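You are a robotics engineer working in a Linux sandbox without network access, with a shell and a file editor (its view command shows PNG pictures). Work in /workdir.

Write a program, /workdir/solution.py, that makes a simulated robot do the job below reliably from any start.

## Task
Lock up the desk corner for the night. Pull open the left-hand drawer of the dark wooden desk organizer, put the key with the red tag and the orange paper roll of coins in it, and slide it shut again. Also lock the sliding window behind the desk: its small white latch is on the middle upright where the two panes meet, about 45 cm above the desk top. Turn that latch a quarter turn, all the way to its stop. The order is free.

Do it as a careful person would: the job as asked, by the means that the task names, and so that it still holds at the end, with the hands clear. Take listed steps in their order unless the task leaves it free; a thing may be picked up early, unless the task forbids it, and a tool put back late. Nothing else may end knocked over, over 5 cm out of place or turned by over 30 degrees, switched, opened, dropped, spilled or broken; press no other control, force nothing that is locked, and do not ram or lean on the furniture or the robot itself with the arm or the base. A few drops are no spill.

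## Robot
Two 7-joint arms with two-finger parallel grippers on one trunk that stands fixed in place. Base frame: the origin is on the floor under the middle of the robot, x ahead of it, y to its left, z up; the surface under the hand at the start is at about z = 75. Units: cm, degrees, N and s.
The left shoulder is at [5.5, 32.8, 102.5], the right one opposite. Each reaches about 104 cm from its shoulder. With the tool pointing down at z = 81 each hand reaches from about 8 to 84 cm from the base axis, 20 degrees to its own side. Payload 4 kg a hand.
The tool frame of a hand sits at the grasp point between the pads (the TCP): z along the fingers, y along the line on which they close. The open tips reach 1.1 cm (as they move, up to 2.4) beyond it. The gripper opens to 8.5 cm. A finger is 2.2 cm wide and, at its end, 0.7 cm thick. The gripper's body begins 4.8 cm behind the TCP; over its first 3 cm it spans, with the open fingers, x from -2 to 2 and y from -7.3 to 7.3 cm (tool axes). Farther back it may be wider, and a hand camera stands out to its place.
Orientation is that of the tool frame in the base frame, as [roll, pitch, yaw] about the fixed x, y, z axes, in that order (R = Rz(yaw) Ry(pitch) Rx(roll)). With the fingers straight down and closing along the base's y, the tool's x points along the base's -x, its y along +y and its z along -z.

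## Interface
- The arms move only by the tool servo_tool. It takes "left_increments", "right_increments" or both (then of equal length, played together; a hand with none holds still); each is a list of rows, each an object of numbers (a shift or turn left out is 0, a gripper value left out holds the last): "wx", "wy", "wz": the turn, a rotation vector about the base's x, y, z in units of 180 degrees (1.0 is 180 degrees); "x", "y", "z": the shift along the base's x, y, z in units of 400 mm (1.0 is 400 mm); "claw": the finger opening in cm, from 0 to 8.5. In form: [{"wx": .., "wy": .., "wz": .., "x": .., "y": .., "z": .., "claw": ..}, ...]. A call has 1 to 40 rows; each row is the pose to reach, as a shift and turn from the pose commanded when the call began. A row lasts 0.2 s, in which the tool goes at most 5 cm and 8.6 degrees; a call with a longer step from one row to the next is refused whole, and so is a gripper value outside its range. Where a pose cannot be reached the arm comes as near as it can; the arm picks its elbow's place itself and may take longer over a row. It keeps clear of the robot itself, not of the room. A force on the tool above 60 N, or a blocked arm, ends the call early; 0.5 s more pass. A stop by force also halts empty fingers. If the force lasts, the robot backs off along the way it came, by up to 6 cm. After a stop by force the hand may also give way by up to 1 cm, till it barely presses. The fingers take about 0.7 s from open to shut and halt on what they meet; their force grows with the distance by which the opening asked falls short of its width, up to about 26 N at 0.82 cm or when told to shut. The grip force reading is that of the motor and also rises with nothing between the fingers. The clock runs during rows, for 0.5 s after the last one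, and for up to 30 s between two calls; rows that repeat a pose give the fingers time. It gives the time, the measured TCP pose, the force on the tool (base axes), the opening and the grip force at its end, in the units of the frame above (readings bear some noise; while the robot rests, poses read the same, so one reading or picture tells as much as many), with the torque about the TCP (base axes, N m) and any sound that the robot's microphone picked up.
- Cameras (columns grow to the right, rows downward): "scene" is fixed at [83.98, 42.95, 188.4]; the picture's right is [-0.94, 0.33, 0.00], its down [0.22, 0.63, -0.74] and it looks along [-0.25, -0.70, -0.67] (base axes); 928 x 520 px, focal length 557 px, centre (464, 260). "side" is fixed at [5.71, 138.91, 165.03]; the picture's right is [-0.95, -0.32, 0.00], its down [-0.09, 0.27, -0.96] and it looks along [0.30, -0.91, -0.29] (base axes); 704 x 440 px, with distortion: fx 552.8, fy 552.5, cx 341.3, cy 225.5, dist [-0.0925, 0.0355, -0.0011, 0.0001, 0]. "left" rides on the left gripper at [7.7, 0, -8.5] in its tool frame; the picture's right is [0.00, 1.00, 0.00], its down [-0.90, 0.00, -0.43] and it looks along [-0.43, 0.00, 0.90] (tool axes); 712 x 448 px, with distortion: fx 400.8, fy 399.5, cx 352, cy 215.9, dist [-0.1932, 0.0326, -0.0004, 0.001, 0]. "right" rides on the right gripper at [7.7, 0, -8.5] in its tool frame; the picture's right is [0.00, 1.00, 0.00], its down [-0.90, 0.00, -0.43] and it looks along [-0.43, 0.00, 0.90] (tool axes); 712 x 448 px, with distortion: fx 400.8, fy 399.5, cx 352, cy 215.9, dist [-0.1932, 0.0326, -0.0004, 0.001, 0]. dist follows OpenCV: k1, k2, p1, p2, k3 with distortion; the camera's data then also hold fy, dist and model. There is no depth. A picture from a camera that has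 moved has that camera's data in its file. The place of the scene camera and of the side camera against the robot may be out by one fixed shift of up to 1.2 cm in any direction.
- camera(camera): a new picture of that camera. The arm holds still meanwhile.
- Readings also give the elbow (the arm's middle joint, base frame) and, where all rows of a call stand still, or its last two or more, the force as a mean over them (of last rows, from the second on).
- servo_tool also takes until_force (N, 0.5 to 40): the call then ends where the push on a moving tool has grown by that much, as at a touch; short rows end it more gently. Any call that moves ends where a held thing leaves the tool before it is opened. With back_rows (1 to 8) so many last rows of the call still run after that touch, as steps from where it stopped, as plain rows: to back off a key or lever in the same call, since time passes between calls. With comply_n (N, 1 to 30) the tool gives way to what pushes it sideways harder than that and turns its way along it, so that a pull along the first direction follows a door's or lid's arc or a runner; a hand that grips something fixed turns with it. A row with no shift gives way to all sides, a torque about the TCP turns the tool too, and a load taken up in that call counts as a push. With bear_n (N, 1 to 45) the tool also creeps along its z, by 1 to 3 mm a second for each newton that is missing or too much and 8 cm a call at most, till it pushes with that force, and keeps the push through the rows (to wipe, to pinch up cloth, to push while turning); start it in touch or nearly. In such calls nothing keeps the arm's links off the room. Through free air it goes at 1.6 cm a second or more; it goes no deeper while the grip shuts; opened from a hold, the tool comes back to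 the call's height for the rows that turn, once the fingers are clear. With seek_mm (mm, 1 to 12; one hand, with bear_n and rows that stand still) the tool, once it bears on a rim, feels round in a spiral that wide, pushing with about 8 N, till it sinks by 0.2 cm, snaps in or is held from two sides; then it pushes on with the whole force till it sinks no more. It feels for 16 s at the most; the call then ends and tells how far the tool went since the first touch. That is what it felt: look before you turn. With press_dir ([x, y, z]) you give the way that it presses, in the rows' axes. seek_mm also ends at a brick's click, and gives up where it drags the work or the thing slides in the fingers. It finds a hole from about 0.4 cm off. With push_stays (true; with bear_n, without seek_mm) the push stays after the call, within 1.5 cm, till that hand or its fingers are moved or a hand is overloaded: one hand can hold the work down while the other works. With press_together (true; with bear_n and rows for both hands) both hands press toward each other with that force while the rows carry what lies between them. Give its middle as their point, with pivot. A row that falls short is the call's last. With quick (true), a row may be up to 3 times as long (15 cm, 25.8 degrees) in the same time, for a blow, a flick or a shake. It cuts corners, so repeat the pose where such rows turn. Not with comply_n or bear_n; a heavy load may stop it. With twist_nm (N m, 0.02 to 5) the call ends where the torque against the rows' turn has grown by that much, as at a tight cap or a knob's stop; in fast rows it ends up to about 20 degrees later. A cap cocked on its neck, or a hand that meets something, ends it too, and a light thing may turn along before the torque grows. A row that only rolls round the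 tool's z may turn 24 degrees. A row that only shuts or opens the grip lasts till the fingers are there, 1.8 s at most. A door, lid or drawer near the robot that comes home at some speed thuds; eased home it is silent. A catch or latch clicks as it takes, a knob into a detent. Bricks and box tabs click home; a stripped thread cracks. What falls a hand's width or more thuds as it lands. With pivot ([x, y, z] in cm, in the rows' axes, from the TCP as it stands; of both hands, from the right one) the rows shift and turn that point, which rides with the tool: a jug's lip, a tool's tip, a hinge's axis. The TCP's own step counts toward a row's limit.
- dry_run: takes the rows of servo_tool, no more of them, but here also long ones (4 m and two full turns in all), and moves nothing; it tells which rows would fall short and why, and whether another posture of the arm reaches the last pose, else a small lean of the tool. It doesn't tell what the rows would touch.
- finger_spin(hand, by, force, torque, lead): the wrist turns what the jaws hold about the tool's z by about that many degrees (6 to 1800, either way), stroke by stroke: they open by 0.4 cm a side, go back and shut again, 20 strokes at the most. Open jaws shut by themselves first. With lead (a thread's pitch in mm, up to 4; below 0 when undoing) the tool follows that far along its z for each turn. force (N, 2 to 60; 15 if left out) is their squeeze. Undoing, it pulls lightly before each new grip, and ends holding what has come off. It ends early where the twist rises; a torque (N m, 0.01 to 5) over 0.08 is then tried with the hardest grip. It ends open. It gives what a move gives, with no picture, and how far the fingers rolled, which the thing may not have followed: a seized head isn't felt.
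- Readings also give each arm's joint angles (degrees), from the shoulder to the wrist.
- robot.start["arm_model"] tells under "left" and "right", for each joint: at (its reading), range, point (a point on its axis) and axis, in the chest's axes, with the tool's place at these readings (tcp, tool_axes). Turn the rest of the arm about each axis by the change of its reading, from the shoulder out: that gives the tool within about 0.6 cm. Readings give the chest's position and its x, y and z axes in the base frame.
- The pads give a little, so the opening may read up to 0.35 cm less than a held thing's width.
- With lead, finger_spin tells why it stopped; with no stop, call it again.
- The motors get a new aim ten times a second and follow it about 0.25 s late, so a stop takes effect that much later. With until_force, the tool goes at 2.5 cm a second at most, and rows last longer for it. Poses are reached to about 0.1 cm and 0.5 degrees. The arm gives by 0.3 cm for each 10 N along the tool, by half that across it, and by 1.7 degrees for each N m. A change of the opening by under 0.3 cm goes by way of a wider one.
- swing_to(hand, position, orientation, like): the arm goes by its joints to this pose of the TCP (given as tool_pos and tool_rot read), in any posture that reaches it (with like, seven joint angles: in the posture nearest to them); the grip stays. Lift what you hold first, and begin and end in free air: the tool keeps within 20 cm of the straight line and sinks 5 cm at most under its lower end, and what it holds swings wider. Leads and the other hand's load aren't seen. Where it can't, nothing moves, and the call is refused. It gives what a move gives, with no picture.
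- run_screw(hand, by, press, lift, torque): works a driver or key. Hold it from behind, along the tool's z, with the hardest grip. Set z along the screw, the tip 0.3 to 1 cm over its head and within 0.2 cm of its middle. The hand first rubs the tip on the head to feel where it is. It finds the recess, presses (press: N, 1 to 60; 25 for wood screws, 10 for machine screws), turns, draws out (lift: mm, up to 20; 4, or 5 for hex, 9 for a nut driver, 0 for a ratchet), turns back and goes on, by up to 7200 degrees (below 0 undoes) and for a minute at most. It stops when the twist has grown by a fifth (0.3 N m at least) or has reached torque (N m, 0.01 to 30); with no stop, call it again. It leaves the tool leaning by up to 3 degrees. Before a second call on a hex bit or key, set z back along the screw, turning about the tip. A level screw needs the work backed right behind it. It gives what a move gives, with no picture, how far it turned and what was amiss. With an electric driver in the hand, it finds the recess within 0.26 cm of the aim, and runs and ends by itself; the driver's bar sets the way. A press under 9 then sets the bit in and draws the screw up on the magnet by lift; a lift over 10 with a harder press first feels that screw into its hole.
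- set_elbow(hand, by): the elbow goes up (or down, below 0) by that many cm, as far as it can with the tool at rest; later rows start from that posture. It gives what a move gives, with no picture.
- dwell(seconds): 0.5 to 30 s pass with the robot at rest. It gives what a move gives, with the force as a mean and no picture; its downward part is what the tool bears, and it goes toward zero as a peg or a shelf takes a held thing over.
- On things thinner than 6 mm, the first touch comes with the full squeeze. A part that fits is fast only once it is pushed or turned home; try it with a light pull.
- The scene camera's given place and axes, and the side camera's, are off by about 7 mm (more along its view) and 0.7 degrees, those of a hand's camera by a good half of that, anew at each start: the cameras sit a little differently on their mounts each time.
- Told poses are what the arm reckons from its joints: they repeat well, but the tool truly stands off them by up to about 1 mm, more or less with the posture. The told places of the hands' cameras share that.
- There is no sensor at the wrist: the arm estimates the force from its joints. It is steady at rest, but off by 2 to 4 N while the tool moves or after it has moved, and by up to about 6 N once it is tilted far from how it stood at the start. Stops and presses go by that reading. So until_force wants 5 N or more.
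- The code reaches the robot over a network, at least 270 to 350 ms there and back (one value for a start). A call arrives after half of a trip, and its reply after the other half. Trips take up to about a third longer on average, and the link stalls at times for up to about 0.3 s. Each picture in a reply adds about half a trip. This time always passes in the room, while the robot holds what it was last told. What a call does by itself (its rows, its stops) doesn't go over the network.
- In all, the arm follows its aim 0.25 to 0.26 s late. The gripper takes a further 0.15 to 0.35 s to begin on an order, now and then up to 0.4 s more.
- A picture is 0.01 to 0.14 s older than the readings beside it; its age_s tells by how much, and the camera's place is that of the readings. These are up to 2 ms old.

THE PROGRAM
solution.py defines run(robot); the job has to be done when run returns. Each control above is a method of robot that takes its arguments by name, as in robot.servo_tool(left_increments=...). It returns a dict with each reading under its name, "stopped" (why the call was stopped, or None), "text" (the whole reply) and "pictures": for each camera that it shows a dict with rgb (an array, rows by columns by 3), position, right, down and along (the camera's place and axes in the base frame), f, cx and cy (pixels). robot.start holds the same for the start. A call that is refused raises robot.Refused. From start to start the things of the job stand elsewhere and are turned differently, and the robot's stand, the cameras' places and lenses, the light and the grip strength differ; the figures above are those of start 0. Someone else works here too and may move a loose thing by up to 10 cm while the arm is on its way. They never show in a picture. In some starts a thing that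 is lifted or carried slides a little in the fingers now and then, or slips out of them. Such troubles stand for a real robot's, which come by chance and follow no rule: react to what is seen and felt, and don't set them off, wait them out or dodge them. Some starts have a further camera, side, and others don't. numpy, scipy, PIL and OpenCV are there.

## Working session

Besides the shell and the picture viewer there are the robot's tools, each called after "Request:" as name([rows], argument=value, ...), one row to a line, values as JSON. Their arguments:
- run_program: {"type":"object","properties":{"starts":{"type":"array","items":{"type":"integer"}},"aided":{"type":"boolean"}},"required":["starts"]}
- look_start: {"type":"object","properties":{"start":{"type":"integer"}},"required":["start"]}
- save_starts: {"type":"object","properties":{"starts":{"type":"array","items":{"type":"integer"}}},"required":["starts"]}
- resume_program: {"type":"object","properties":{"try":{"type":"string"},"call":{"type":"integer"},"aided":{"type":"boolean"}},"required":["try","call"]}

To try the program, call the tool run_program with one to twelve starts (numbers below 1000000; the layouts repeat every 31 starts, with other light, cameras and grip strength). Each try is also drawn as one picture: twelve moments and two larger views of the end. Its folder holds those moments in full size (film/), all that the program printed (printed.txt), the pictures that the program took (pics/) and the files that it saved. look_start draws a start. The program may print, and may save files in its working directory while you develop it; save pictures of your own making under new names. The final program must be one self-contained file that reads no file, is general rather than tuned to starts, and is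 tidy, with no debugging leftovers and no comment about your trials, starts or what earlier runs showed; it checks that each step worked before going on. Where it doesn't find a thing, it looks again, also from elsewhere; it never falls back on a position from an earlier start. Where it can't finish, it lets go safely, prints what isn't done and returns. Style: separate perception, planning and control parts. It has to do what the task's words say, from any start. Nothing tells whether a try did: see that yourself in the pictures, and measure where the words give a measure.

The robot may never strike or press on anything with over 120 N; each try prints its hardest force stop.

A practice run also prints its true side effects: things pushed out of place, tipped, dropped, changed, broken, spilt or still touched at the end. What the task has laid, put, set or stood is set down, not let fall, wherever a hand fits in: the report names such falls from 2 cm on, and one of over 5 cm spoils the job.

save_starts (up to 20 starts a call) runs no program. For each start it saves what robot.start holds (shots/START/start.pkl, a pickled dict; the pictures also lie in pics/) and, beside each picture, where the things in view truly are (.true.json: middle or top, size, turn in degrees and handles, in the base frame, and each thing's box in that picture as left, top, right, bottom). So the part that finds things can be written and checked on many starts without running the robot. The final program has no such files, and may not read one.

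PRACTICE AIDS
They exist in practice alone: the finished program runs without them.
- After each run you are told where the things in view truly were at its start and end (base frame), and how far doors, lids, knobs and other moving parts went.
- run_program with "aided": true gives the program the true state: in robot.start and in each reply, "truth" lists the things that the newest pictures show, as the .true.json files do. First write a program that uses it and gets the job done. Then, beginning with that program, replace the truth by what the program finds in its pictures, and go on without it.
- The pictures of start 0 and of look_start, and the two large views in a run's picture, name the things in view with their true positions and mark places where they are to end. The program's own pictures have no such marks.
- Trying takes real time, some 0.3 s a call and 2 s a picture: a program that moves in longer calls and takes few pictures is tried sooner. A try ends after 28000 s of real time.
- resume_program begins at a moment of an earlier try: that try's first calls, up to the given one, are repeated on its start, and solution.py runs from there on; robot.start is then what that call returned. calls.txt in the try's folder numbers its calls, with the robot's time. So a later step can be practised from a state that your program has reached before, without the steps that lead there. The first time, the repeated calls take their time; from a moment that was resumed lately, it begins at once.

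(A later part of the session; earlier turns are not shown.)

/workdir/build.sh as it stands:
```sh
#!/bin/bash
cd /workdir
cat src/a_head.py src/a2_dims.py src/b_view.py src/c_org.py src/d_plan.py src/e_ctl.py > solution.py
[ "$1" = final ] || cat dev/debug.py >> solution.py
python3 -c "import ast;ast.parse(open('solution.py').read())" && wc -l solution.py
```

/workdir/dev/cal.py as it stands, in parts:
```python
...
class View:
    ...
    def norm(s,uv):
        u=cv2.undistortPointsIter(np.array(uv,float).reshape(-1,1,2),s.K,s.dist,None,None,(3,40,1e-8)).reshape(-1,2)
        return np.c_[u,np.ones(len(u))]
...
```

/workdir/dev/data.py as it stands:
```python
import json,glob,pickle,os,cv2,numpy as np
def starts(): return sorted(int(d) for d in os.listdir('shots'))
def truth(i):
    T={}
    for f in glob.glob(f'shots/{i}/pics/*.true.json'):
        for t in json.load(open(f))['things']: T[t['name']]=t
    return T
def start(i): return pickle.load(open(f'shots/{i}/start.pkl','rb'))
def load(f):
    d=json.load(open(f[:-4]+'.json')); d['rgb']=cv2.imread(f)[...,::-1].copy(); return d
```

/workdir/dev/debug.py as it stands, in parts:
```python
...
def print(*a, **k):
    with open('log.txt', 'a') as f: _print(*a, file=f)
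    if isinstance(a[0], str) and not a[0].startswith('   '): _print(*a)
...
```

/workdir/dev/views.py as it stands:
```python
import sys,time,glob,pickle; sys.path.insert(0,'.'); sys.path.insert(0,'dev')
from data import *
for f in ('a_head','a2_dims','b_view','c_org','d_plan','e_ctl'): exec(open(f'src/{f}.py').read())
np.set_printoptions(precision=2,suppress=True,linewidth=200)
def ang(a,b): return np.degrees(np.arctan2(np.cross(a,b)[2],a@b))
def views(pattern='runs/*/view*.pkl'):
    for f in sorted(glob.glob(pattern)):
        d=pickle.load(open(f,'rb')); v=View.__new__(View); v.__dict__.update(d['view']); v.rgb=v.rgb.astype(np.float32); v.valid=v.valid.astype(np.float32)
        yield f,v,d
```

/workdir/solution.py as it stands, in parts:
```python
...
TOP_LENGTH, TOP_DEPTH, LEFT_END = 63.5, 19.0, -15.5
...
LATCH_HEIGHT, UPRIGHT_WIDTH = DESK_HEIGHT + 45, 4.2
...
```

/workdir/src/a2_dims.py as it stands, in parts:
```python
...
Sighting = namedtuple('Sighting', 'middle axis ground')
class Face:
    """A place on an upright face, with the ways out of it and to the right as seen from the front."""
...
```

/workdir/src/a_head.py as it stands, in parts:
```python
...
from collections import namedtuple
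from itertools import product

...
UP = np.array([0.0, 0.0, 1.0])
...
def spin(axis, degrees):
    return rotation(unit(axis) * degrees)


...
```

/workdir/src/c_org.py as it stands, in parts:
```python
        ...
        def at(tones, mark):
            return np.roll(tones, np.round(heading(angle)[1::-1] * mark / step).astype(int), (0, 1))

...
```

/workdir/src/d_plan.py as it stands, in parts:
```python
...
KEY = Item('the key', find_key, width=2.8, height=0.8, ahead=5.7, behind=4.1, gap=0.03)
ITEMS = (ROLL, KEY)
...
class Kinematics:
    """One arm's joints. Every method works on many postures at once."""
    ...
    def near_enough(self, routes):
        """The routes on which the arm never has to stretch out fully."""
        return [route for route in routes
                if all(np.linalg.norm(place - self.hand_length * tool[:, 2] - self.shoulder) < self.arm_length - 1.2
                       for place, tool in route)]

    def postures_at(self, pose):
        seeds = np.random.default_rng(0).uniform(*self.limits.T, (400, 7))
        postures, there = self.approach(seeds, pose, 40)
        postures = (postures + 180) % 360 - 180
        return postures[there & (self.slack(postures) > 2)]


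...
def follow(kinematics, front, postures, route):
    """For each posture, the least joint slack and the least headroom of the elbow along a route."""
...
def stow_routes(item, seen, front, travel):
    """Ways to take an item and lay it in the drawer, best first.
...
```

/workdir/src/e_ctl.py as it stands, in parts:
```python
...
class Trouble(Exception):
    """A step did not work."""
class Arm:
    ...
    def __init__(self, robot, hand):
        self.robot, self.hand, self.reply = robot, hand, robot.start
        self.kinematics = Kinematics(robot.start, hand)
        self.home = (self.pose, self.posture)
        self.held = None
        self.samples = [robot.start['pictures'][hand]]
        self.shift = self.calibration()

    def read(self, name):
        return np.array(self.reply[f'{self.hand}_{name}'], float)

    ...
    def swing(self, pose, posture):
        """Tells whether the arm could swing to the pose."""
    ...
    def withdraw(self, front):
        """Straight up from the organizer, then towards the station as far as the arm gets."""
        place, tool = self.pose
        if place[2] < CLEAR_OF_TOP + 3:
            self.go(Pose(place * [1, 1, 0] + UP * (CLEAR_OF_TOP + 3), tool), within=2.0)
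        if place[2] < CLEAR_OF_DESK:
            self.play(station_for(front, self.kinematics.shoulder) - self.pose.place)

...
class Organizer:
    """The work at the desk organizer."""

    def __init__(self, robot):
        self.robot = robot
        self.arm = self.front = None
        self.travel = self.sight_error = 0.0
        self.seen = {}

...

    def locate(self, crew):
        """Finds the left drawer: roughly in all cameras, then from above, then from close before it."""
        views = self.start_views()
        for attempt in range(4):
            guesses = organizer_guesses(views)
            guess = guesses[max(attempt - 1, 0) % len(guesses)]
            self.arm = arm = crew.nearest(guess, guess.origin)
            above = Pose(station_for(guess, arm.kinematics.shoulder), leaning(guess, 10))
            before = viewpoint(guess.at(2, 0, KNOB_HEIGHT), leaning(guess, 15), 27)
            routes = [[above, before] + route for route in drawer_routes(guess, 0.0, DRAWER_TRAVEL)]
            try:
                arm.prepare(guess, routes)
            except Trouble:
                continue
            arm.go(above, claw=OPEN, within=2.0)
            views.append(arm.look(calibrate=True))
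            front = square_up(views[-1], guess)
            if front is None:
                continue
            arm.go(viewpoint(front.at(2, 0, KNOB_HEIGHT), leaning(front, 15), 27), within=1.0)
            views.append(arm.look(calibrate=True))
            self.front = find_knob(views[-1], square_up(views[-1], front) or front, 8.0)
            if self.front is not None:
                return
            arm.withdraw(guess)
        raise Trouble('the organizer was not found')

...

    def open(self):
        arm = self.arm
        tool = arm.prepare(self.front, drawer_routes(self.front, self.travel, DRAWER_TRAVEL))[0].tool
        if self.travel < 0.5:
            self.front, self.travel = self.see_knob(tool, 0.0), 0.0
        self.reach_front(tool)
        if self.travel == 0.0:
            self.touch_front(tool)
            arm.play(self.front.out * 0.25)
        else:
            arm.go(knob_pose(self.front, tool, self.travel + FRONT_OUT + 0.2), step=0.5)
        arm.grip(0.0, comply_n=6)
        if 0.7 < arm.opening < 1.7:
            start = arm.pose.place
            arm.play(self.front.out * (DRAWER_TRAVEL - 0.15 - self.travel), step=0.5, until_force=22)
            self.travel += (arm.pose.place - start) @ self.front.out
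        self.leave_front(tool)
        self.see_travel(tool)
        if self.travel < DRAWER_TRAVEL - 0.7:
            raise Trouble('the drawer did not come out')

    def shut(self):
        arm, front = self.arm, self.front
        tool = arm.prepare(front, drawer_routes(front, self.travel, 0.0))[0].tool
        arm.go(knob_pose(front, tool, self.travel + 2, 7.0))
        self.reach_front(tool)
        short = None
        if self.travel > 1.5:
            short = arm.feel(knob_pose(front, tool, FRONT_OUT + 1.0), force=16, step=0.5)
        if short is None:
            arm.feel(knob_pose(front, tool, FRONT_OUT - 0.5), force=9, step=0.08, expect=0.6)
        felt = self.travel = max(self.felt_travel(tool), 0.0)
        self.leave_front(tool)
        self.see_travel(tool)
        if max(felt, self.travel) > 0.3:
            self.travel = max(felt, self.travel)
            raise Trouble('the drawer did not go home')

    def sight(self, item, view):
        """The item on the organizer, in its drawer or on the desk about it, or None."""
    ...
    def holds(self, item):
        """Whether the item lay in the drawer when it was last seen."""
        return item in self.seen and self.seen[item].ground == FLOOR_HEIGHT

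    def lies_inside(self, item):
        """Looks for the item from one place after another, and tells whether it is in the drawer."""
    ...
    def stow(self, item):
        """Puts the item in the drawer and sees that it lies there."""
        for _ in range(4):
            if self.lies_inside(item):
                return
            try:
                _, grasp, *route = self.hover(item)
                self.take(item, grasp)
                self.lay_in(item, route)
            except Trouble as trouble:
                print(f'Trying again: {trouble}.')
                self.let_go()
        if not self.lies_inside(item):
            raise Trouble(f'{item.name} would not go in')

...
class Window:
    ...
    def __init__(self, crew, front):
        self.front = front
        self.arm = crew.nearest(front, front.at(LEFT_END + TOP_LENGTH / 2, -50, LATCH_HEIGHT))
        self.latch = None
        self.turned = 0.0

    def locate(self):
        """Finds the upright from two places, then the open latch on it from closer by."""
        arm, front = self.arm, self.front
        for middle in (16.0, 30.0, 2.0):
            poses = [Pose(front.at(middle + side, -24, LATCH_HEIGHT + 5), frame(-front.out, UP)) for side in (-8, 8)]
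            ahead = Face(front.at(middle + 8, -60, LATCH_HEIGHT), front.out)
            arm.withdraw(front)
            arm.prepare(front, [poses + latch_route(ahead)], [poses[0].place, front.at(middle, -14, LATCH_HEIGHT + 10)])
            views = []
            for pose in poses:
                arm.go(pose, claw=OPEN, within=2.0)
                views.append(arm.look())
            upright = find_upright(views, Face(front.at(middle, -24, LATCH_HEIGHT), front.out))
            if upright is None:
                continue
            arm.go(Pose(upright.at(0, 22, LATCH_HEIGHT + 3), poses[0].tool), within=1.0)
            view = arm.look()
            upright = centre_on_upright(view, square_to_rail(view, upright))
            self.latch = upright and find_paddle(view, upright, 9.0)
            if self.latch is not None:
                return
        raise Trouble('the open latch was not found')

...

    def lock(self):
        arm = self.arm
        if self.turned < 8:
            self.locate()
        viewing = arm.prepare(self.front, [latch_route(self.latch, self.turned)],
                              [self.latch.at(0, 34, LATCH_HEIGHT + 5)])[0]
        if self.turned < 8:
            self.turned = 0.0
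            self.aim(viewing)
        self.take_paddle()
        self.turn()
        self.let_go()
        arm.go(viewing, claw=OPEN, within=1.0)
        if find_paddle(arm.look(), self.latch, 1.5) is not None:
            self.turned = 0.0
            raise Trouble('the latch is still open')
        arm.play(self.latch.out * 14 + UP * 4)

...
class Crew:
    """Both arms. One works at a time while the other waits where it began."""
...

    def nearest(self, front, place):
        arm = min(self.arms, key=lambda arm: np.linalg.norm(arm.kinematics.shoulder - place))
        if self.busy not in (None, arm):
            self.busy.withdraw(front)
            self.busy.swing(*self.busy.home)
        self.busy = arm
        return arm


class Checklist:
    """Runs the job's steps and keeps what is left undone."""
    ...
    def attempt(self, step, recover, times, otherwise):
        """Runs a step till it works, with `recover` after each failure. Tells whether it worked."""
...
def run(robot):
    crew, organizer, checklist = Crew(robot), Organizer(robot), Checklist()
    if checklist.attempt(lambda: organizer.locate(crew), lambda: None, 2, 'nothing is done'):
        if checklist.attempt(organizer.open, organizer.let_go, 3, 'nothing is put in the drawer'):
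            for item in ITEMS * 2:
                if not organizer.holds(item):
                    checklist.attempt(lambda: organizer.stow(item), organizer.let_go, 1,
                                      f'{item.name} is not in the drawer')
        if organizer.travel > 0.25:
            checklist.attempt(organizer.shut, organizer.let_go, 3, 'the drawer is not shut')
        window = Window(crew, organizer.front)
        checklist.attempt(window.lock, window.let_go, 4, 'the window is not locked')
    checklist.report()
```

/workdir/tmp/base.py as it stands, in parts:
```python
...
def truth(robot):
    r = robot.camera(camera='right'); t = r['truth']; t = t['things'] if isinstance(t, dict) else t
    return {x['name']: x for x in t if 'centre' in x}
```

```bash
cd /workdir && python3 - <<'E'
p='src/e_ctl.py'; s=open(p).read()
old=s[s.index("            for item in ITEMS * 2:\n"):s.index("        if organizer.travel > 0.25:")]
new="""            for item in ITEMS * 2:
                checklist.attempt(partial(organizer.stow, item), organizer.let_go, 1,
                                  f'{item.name} is not in the drawer')
"""
s=s.replace(old,new)
s=s.replace('''            if self.lies_inside(item):
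                return
            try:''','''            if self.holds(item) or self.lies_inside(item):
                return
            try:''')
s=s.replace("checklist.attempt(lambda: organizer.locate(crew), lambda: None, 2,","checklist.attempt(partial(organizer.locate, crew), lambda: None, 2,")
open(p,'w').write(s)
p='src/a_head.py'; s=open(p).read()
s=s.replace("from itertools import product","from functools import partial\nfrom itertools import product")
open(p,'w').write(s)
E
./build.sh; cat dev/moves.py; python3 dev/moves.py 'runs/0[12]*' | cut -c1-200 | tail -60; cat dev/t_cover.py
```

```text
1402 solution.py
exec(open('dev/views.py').read())
import os
for run in sorted(glob.glob(sys.argv[1])):
    last={}; out=''
    for f in sorted(glob.glob(run+'/view*.pkl')):
        d=pickle.load(open(f,'rb')); T=d['truth']
        if 'stamp drawer' not in T: continue
        dr=T['stamp drawer']; F=Face(np.array(dr['handles'][0])-dr['now']*np.array(dr['axis']),dr['axis'])
        for n in ('coin roll','ignition key'):
            if n not in T: continue
            c=np.array(F.measure(np.array(T[n]['centre'])))
            if n in last and np.linalg.norm(c-last[n])>1 and not d['held'] and last[n][2]>80 and c[2]>80: out+=f' | {n} {last[n]} -> {c} at {f[-7:-4]}'
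            last[n]=c
    print(run,out)
runs/010_start1 
runs/011_start1 
runs/011_start2 
runs/011_start3 
runs/011_start4 
runs/012_start4 
runs/013_start4 
runs/014_start4 
runs/015_start4 
runs/016_start4 
runs/017_start2 
runs/017_start5 
runs/017_start6 
runs/017_start7  | ignition key [-9.36 -7.46 84.4 ] -> [ -4.06 -10.3   84.4 ] at 040
runs/018_start10  | ignition key [-9.29 -7.48 84.4 ] -> [-3.19 -4.47 84.4 ] at 040
runs/018_start11 
runs/018_start12 
runs/018_start13 
runs/018_start8 
runs/018_start9 
runs/019_start0 
runs/019_start1 
runs/019_start14 
runs/019_start17 
runs/019_start3 
runs/019_start4 
runs/020_start15 
runs/020_start16 
runs/020_start18 
runs/020_start19 
runs/020_start33 
runs/020_start35 
runs/020_start37 
runs/020_start38 
runs/020_start41 
runs/020_start44 
runs/021_start34  | coin roll [ 1.78 -6.48 85.2 ] -> [ 1.86 -4.08 85.2 ] at 063 | ignition key [-9.46 -7.67 84.4 ] -> [-5.55 -4.09 84.4 ] at 104
runs/021_start45  | ignition key [-9.37 -7.54 84.4 ] -> [-5.41 -4.16 84.4 ] at 098
exec(open('dev/views.py').read())
# for a grid of item places and headings: is there a route that some posture can follow?
for i in map(int,sys.argv[1:]):
    s=start(i); T=truth(i); d=T['stamp drawer']; F=Face(d['handles'][0],d['axis']); K=Kinematics(s,'right')
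    print('start',i)
    for item,rs,angs in ((KEY,(-10,-5,0),(0,25,-25)),(ROLL,(-8,0,8,18),(0,45,90,135))):
        for n in (-3,-8,-13,-15,-16.5,-18):
            line=f'{item.name[4:8]} n={n:5}'
            for r in rs:
                line+=f' | r={r}:'
                for a in angs:
                    ax=spin(UP,a)@F.right
                    al=stow_routes(item,{item:Sighting(F.at(r,n,84+item.height/2),ax,84.)},F,10.9); routes=K.near_enough(al)[:6]
                    ok='-' if not al else 'x'
                    for rt in routes:
                        P=K.postures_at(rt[0])[:40]
                        if len(P):
                            sl,ro=follow(K,F,P,rt)
                            if ((sl>6)&(ro>0)).any(): ok=f"{np.degrees(np.arccos(-rt[1].tool[2,2])):.0f}"; break
                    line+=f' {ok:>2}'
            print(line)
```

```bash
cd /workdir && cat > dev/t_cover2.py <<'E'
exec(open('dev/views.py').read())
N=int(sys.argv[1])
for i in map(int,sys.argv[2:]):
    s=start(i); T=truth(i); d=T['stamp drawer']; F=Face(d['handles'][0],d['axis']); K=Kinematics(s,'right')
    print('start',i)
    for item,rs,angs in ((KEY,(-10.5,-7,-3),(0,20,-20,45,-45)),):
        for n in (-3,-11,-14,-16,-17.3):
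            line=f'{item.name[4:8]} n={n:5}'
            for r in rs:
                line+=f' | r={r}:'
                for a in angs:
                    ax=spin(UP,a)@F.right
                    al=stow_routes(item,{item:Sighting(F.at(r,n,84+item.height/2),ax,84.)},F,10.9); routes=K.near_enough(al)[:N]
                    ok='-' if not al else 'x' if routes else 'f'
                    for k,rt in enumerate(routes):
                        P=K.postures_at(rt[0])[:40]
                        if len(P):
                            sl,ro=follow(K,F,P,rt)
                            if ((sl>3)&(ro>-2)).any(): ok=f"{np.degrees(np.arccos(-rt[1].tool[2,2])):.0f}/{k}"; break
                    line+=f' {ok:>4}'
            print(line,flush=True)
E
(timeout 560 python3 dev/t_cover2.py 12 0 > /tmp/c0.txt &  timeout 560 python3 dev/t_cover2.py 12 2 > /tmp/c2.txt; wait); cat /tmp/c0.txt /tmp/c2.txt; grep -h "sight the key" runs/017_start7/log.txt runs/018_start10/log.txt | cut -c1-170
```

```text
start 0
key n=   -3 | r=-10.5: 14/0 14/0 14/0 14/0 14/0 | r=-7:  0/0  0/0  0/0  0/0  0/0 | r=-3:  0/0  0/0  0/0  0/0  0/0
key n=  -11 | r=-10.5: 14/0 14/0 14/0 16/0 14/0 | r=-7: 14/0 14/0 14/0 21/0 14/0 | r=-3:  0/0  0/0  0/0  0/0  0/0
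key n=  -14 | r=-10.5: 14/0 16/0 14/0    f 14/0 | r=-7: 14/0 14/0 14/0  8/0 14/0 | r=-3: 14/0 14/0 14/0  8/0 14/0
key n=  -16 | r=-10.5: 16/0    f 21/0    f 14/0 | r=-7: 16/0    f 21/0    f 14/0 | r=-3:  8/0  8/0 21/0  8/0 14/0
key n=-17.3 | r=-10.5:    -    f 22/0    f 21/0 | r=-7:    -    f 22/0    f 14/0 | r=-3:    -    f 22/0 22/0 14/0
start 2
key n=   -3 | r=-10.5: 14/0 14/0 14/0    f 14/0 | r=-7: 14/0 14/0 14/0 14/0 14/0 | r=-3:  0/0  0/0  0/0  0/0  0/0
key n=  -11 | r=-10.5: 21/0 28/0 21/0    f 21/0 | r=-7: 14/0 21/0 14/0 16/0 14/0 | r=-3: 14/0 14/0 14/0 28/0 14/0
key n=  -14 | r=-10.5: 28/0 22/0 21/0    f 21/0 | r=-7: 21/0 16/0 14/0    f 14/0 | r=-3: 14/0 14/0 14/0  8/0 14/0
key n=  -16 | r=-10.5: 22/0    f 21/0    f 21/0 | r=-7: 16/0    f 21/0    f 21/0 | r=-3: 16/0    f 21/0    f 14/0
key n=-17.3 | r=-10.5:    -    f 22/0    f 28/0 | r=-7:    -    f 22/0    f 21/0 | r=-3:    -    f 22/0    f 14/0
    sight the key (array([-9.85, -7.77, 84.4 ]), 2.0) | true (array([-9.38, -7.62, 84.4 ]), 1.0, 0)
    sight the key None | true (array([-9.38, -7.62, 84.4 ]), 1.0, 0)
    sight the key (array([-9.93, -7.77, 84.4 ]), 2.0) | true (array([-9.38, -7.62, 84.4 ]), 1.0, 0)
    sight the key (array([-9.91, -7.81, 84.4 ]), 2.0) | true (array([-9.38, -7.62, 84.4 ]), 1.0, 0)
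    sight the key (array([-3.34, -4.57, 84.4 ]), 1.0) | true (array([-3.32, -4.54, 84.4 ]), 1.0, 0)
    sight the key (array([-3.46, -4.59, 84.4 ]), 1.0) | true (array([-3.32, -4.54, 84.4 ]), 1.0, 0)
    sight the key (array([-3.37,  3.02, 77.  ]), 89.0) | true (array([-3.54,  2.75, 77.  ]), 89.0, 0)grep: runs/017_start7/log.txt: No such file or directory
```

```bash
cd /workdir && python3 - <<'E'
p='src/e_ctl.py'; s=open(p).read()
s=s.replace('''    def nearest(self, front, place):
        arm = min(self.arms, key=lambda arm: np.linalg.norm(arm.kinematics.shoulder - place))
        if self.busy not in (None, arm):
            self.busy.withdraw(front)
            self.busy.swing(*self.busy.home)
        self.busy = arm
        return arm
''','''    def nearest(self, place):
        return min(self.arms, key=lambda arm: np.linalg.norm(arm.kinematics.shoulder - place))

    def make_way(self, arm, front):
        """Sends the other arm home if it has been at work."""
        if self.busy not in (None, arm):
            self.busy.withdraw(front)
            if not self.busy.swing(*self.busy.home):
                raise Trouble('the other arm is in the way')
        self.busy = arm
''')
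s=s.replace('''    def __init__(self, robot):
        self.robot = robot
        self.arm = self.front = None
''','''    def __init__(self, robot, crew):
        self.robot, self.crew = robot, crew
        self.arm = self.front = None
''')
s=s.replace("    def locate(self, crew):\n","    def locate(self):\n")
s=s.replace("            self.arm = arm = crew.nearest(guess, guess.origin)\n","            self.arm = arm = self.crew.nearest(guess.origin)\n            self.crew.make_way(arm, guess)\n")
s=s.replace('''        self.front = front
        self.arm = crew.nearest(front, front.at(LEFT_END + TOP_LENGTH / 2, -50, LATCH_HEIGHT))
''','''        self.crew, self.front = crew, front
        self.arm = crew.nearest(front.at(LEFT_END + TOP_LENGTH / 2, -50, LATCH_HEIGHT))
''')
s=s.replace('''    def lock(self):
        arm = self.arm
''','''    def lock(self):
        """Turns the latch to its stop, or on from where it was left, and sees that it no longer sticks out."""
        arm = self.arm
        self.crew.make_way(arm, self.front)
''')
s=s.replace('''    crew, organizer, checklist = Crew(robot), Organizer(robot), Checklist()
    if checklist.attempt(partial(organizer.locate, crew), lambda: None, 2,''','''    crew, checklist = Crew(robot), Checklist()
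    organizer = Organizer(robot, crew)
    if checklist.attempt(organizer.locate, lambda: None, 2,''')
s=s.replace('''    def open(self):
        arm = self.arm
''','''    def open(self):
        """Pulls the drawer out by its knob, and sees how far it has come."""
        arm = self.arm
''')
s=s.replace('''    def shut(self):
        arm, front''','''    def shut(self):
        """Eases the drawer home with the finger pads, and checks that by touch and by sight."""
        arm, front''')
open(p,'w').write(s)
E
./build.sh final; awk 'length>120{print FILENAME": "FNR": "length}' solution.py; tail -62 solution.py; grep -n -i "truth\|open(\|debug\|start [0-9]\|trial" solution.py
```

```text
1342 solution.py
class Crew:
    """Both arms. One works at a time while the other waits where it began."""

    def __init__(self, robot):
        self.arms = [Arm(robot, hand) for hand in ('right', 'left')]
        self.busy = None

    def nearest(self, place):
        return min(self.arms, key=lambda arm: np.linalg.norm(arm.kinematics.shoulder - place))

    def make_way(self, arm, front):
        """Sends the other arm home if it has been at work."""
        if self.busy not in (None, arm):
            self.busy.withdraw(front)
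            if not self.busy.swing(*self.busy.home):
                raise Trouble('the other arm is in the way')
        self.busy = arm


class Checklist:
    """Runs the job's steps and keeps what is left undone."""

    def __init__(self):
        self.undone = {}

    def attempt(self, step, recover, times, otherwise):
        """Runs a step till it works, with `recover` after each failure. Tells whether it worked."""
        for _ in range(times):
            try:
                step()
                self.undone.pop(otherwise, None)
                return True
            except Trouble as trouble:
                self.undone[otherwise] = trouble
                print(f'A step failed: {trouble}.')
            try:
                recover()
            except Trouble as trouble:
                print(f'The hand did not get clear: {trouble}.')
                break
        return False

    def report(self):
        for what, why in self.undone.items():
            print(f'Not finished: {what} ({why}).')
        if not self.undone:
            print('The key and the coins are in the shut drawer, and the window is locked.')


def run(robot):
    crew, checklist = Crew(robot), Checklist()
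    organizer = Organizer(robot, crew)
    if checklist.attempt(organizer.locate, lambda: None, 2, 'nothing is done'):
        if checklist.attempt(organizer.open, organizer.let_go, 3, 'nothing is put in the drawer'):
            for item in ITEMS * 2:
                checklist.attempt(partial(organizer.stow, item), organizer.let_go, 1,
                                  f'{item.name} is not in the drawer')
        if organizer.travel > 0.25:
            checklist.attempt(organizer.shut, organizer.let_go, 3, 'the drawer is not shut')
        window = Window(crew, organizer.front)
        checklist.attempt(window.lock, window.let_go, 4, 'the window is not locked')
    checklist.report()
1021:    def open(self):
```

Request:
run_program(starts=[64,69])

```text
start 64: the program ran to its end; ended at 214 s after 96 calls; force stops 0; side effects: none; picture: runs/022_start64/film.png
truly, at the start (base frame, cm): stamp drawer middle [71.0, -17.6, 78.2], slid to 0.0 (shut 0.0, open 11.0); ignition key middle [78.6, -11.9, 84.4], turned -45.0 degrees; coin roll middle [62.6, -22.7, 85.2], turned -79.0 degrees; window latch middle [89.9, -74.0, 121.9], turned to 90.0 degrees (shut 0.0, open 90.0); glasses case lid middle [51.7, -34.2, 87.0], turned to -0.0 degrees (shut 0.0, open 100.0); glasses case middle [51.7, -34.2, 85.0], turned -133.0 degrees; knitted hat middle [57.3, -50.5, 87.6]; clip drawer middle [49.3, -38.2, 78.2], slid to 0.0 (shut 0.0, open 11.0); pencil middle [43.2, -60.9, 85.3], turned -128.0 degrees; pen middle [40.5, -62.8, 84.9], turned -152.0 degrees; pen middle [41.6, -63.7, 85.0], turned -91.0 degrees; desk organizer middle [62.4, -30.3, 79.8], turned -137.0 degrees; pencil cup middle [41.9, -62.0, 82.9], turned -135.0 degrees; tall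 carton front flap middle [43.2, -72.9, 96.0], turned to 172.0 degrees (shut -88.0, open 175.0); staple remover middle [30.7, -59.9, 80.0], turned 155.0 degrees; composition book middle [34.6, -59.4, 77.0], turned -136.0 degrees
truly, at the end (base frame, cm): stamp drawer middle [71.0, -17.6, 78.2], slid to 0.0 (shut 0.0, open 11.0); ignition key middle [74.8, -16.5, 77.0], turned 41.0 degrees; coin roll middle [66.8, -22.6, 77.8], turned -47.0 degrees; window latch middle [89.1, -74.8, 121.0], turned to -0.0 degrees (shut 0.0, open 90.0); berry box rear flap middle [98.1, -43.1, 107.6], turned to -0.0 degrees (shut -88.0, open 175.0); tall carton wall-side flap middle [54.3, -73.0, 101.0], turned to 2.0 degrees (shut -88.0, open 175.0); tied cable bundle middle [87.2, -40.0, 98.9], turned -83.0 degrees; floppy disk middle [65.1, -73.3, 91.4], turned -141.0 degrees; tall carton rear flap middle [54.1, -83.8, 101.0], turned to 3.0 degrees (shut -88.0, open 175.0); sliding window middle [109.5, -57.5, 143.9], slid to -0.0 (shut 0.0, open 45.0); diskette stand middle [65.2, -73.4, 89.5], turned -141.0 degrees; berry box middle [91.2, -36.1, 97.8], turned -136.0 degrees; knitted hat middle [57.3, -50.5, 87.6]; old modem middle [95.8, -31.5, 97.4], turned -131.0 degrees; tall carton front flap middle [43.2, -72.9, 96.0], turned to 172.0 degrees (shut -88.0, open 175.0)
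truly, parts that move: stamp drawer slides from 0 (shut) to 110 (open) mm: 0 at the start, 0 to 108.8 on the way, 0 at the end; window latch turns from 0 (shut) to 90 (open) degrees: 90 at the start, -0 to 90 on the way, -0 at the end; glasses case lid turns from 0 (shut) to 100 (open) degrees: -0 at the start, -0 to -0 on the way, -0 at the end; clip drawer slides from 0 (shut) to 110 (open) mm: 0 at the start, 0 to 0 on the way, 0 at the end; tall carton front flap turns from -88 (shut) to 175 (open) degrees: 172 at the start, 172 to 172 on the way, 172 at the end; writing board slides from 0 (shut) to 300 (open) mm: 0 at the start, 0 to 0 on the way, 0 at the end; berry box wall-side flap turns from -88 (shut) to 175 (open) degrees: 22 at the start, 22 to 22 on the way, 22 at the end; berry box rear flap turns from -88 (shut) to 175 (open) degrees: -0 at the start, -0 to -0 on the way, -0 at the end
The key and the coins are in the shut drawer, and the window is locked.

start 69: the program ran to its end; ended at 217 s after 96 calls; force stops 0; side effects: none; picture: runs/022_start69/film.png
truly, at the start (base frame, cm): stamp drawer middle [67.5, -21.1, 78.2], slid to 0.0 (shut 0.0, open 11.0); ignition key middle [75.0, -15.5, 84.4], turned -45.0 degrees; coin roll middle [66.0, -21.9, 85.2], turned -59.0 degrees; window latch middle [86.4, -77.6, 121.9], turned to 90.0 degrees (shut 0.0, open 90.0); glasses case lid middle [48.1, -37.8, 87.0], turned to -0.0 degrees (shut 0.0, open 100.0); glasses case middle [48.1, -37.8, 85.0], turned -133.0 degrees; knitted hat middle [53.8, -54.0, 87.6]; clip drawer middle [45.7, -41.8, 78.2], slid to 0.0 (shut 0.0, open 11.0); desk organizer middle [58.8, -33.8, 79.8], turned -137.0 degrees; pencil middle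 [39.6, -64.4, 85.3], turned -128.0 degrees; pen middle [37.0, -66.3, 84.9], turned -152.0 degrees; pen middle [38.1, -67.3, 85.0], turned -91.0 degrees; pencil cup middle [38.4, -65.5, 82.9], turned -135.0 degrees
truly, at the end (base frame, cm): stamp drawer middle [67.5, -21.1, 78.2], slid to 0.0 (shut 0.0, open 11.0); ignition key middle [73.6, -18.0, 77.0], turned -137.0 degrees; coin roll middle [66.9, -23.2, 77.8], turned -46.0 degrees; window latch middle [85.6, -78.4, 121.0], turned to -0.0 degrees (shut 0.0, open 90.0); berry box rear flap middle [94.5, -46.7, 107.6], turned to -0.0 degrees (shut -88.0, open 175.0); tall carton wall-side flap middle [50.7, -76.6, 101.0], turned to 2.0 degrees (shut -88.0, open 175.0); tied cable bundle middle [83.6, -43.5, 98.9], turned -83.0 degrees; floppy disk middle [61.6, -76.8, 91.4], turned -141.0 degrees; tall carton rear flap middle [50.6, -87.4, 101.0], turned to 3.0 degrees (shut -88.0, open 175.0); sliding window middle [105.9, -61.0, 143.9], slid to -0.0 (shut 0.0, open 45.0); diskette stand middle [61.7, -76.9, 89.5], turned -141.0 degrees; berry box middle [87.7, -39.6, 97.8], turned -136.0 degrees; knitted hat middle [53.8, -54.0, 87.6]; tall carton front flap middle [39.6, -76.4, 96.0], turned to 172.0 degrees (shut -88.0, open 175.0); old modem middle [92.3, -35.0, 97.4], turned -131.0 degrees
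truly, parts that move: stamp drawer slides from 0 (shut) to 110 (open) mm: 0 at the start, 0 to 108.7 on the way, 0 at the end; window latch turns from 0 (shut) to 90 (open) degrees: 90 at the start, -0 to 90 on the way, -0 at the end; glasses case lid turns from 0 (shut) to 100 (open) degrees: -0 at the start, -0 to -0 on the way, -0 at the end; clip drawer slides from 0 (shut) to 110 (open) mm: 0 at the start, 0 to 0 on the way, 0 at the end; writing board slides from 0 (shut) to 300 (open) mm: 0 at the start, 0 to 0 on the way, 0 at the end; berry box wall-side flap turns from -88 (shut) to 175 (open) degrees: 22 at the start, 22 to 22 on the way, 22 at the end; berry box rear flap turns from -88 (shut) to 175 (open) degrees: -0 at the start, -0 to -0 on the way, -0 at the end; sliding window slides from 0 (shut) to 450 (open) mm: 0 at the start, 0 to 0 on the way, -0 at the end
The key and the coins are in the shut drawer, and the window is locked.
```

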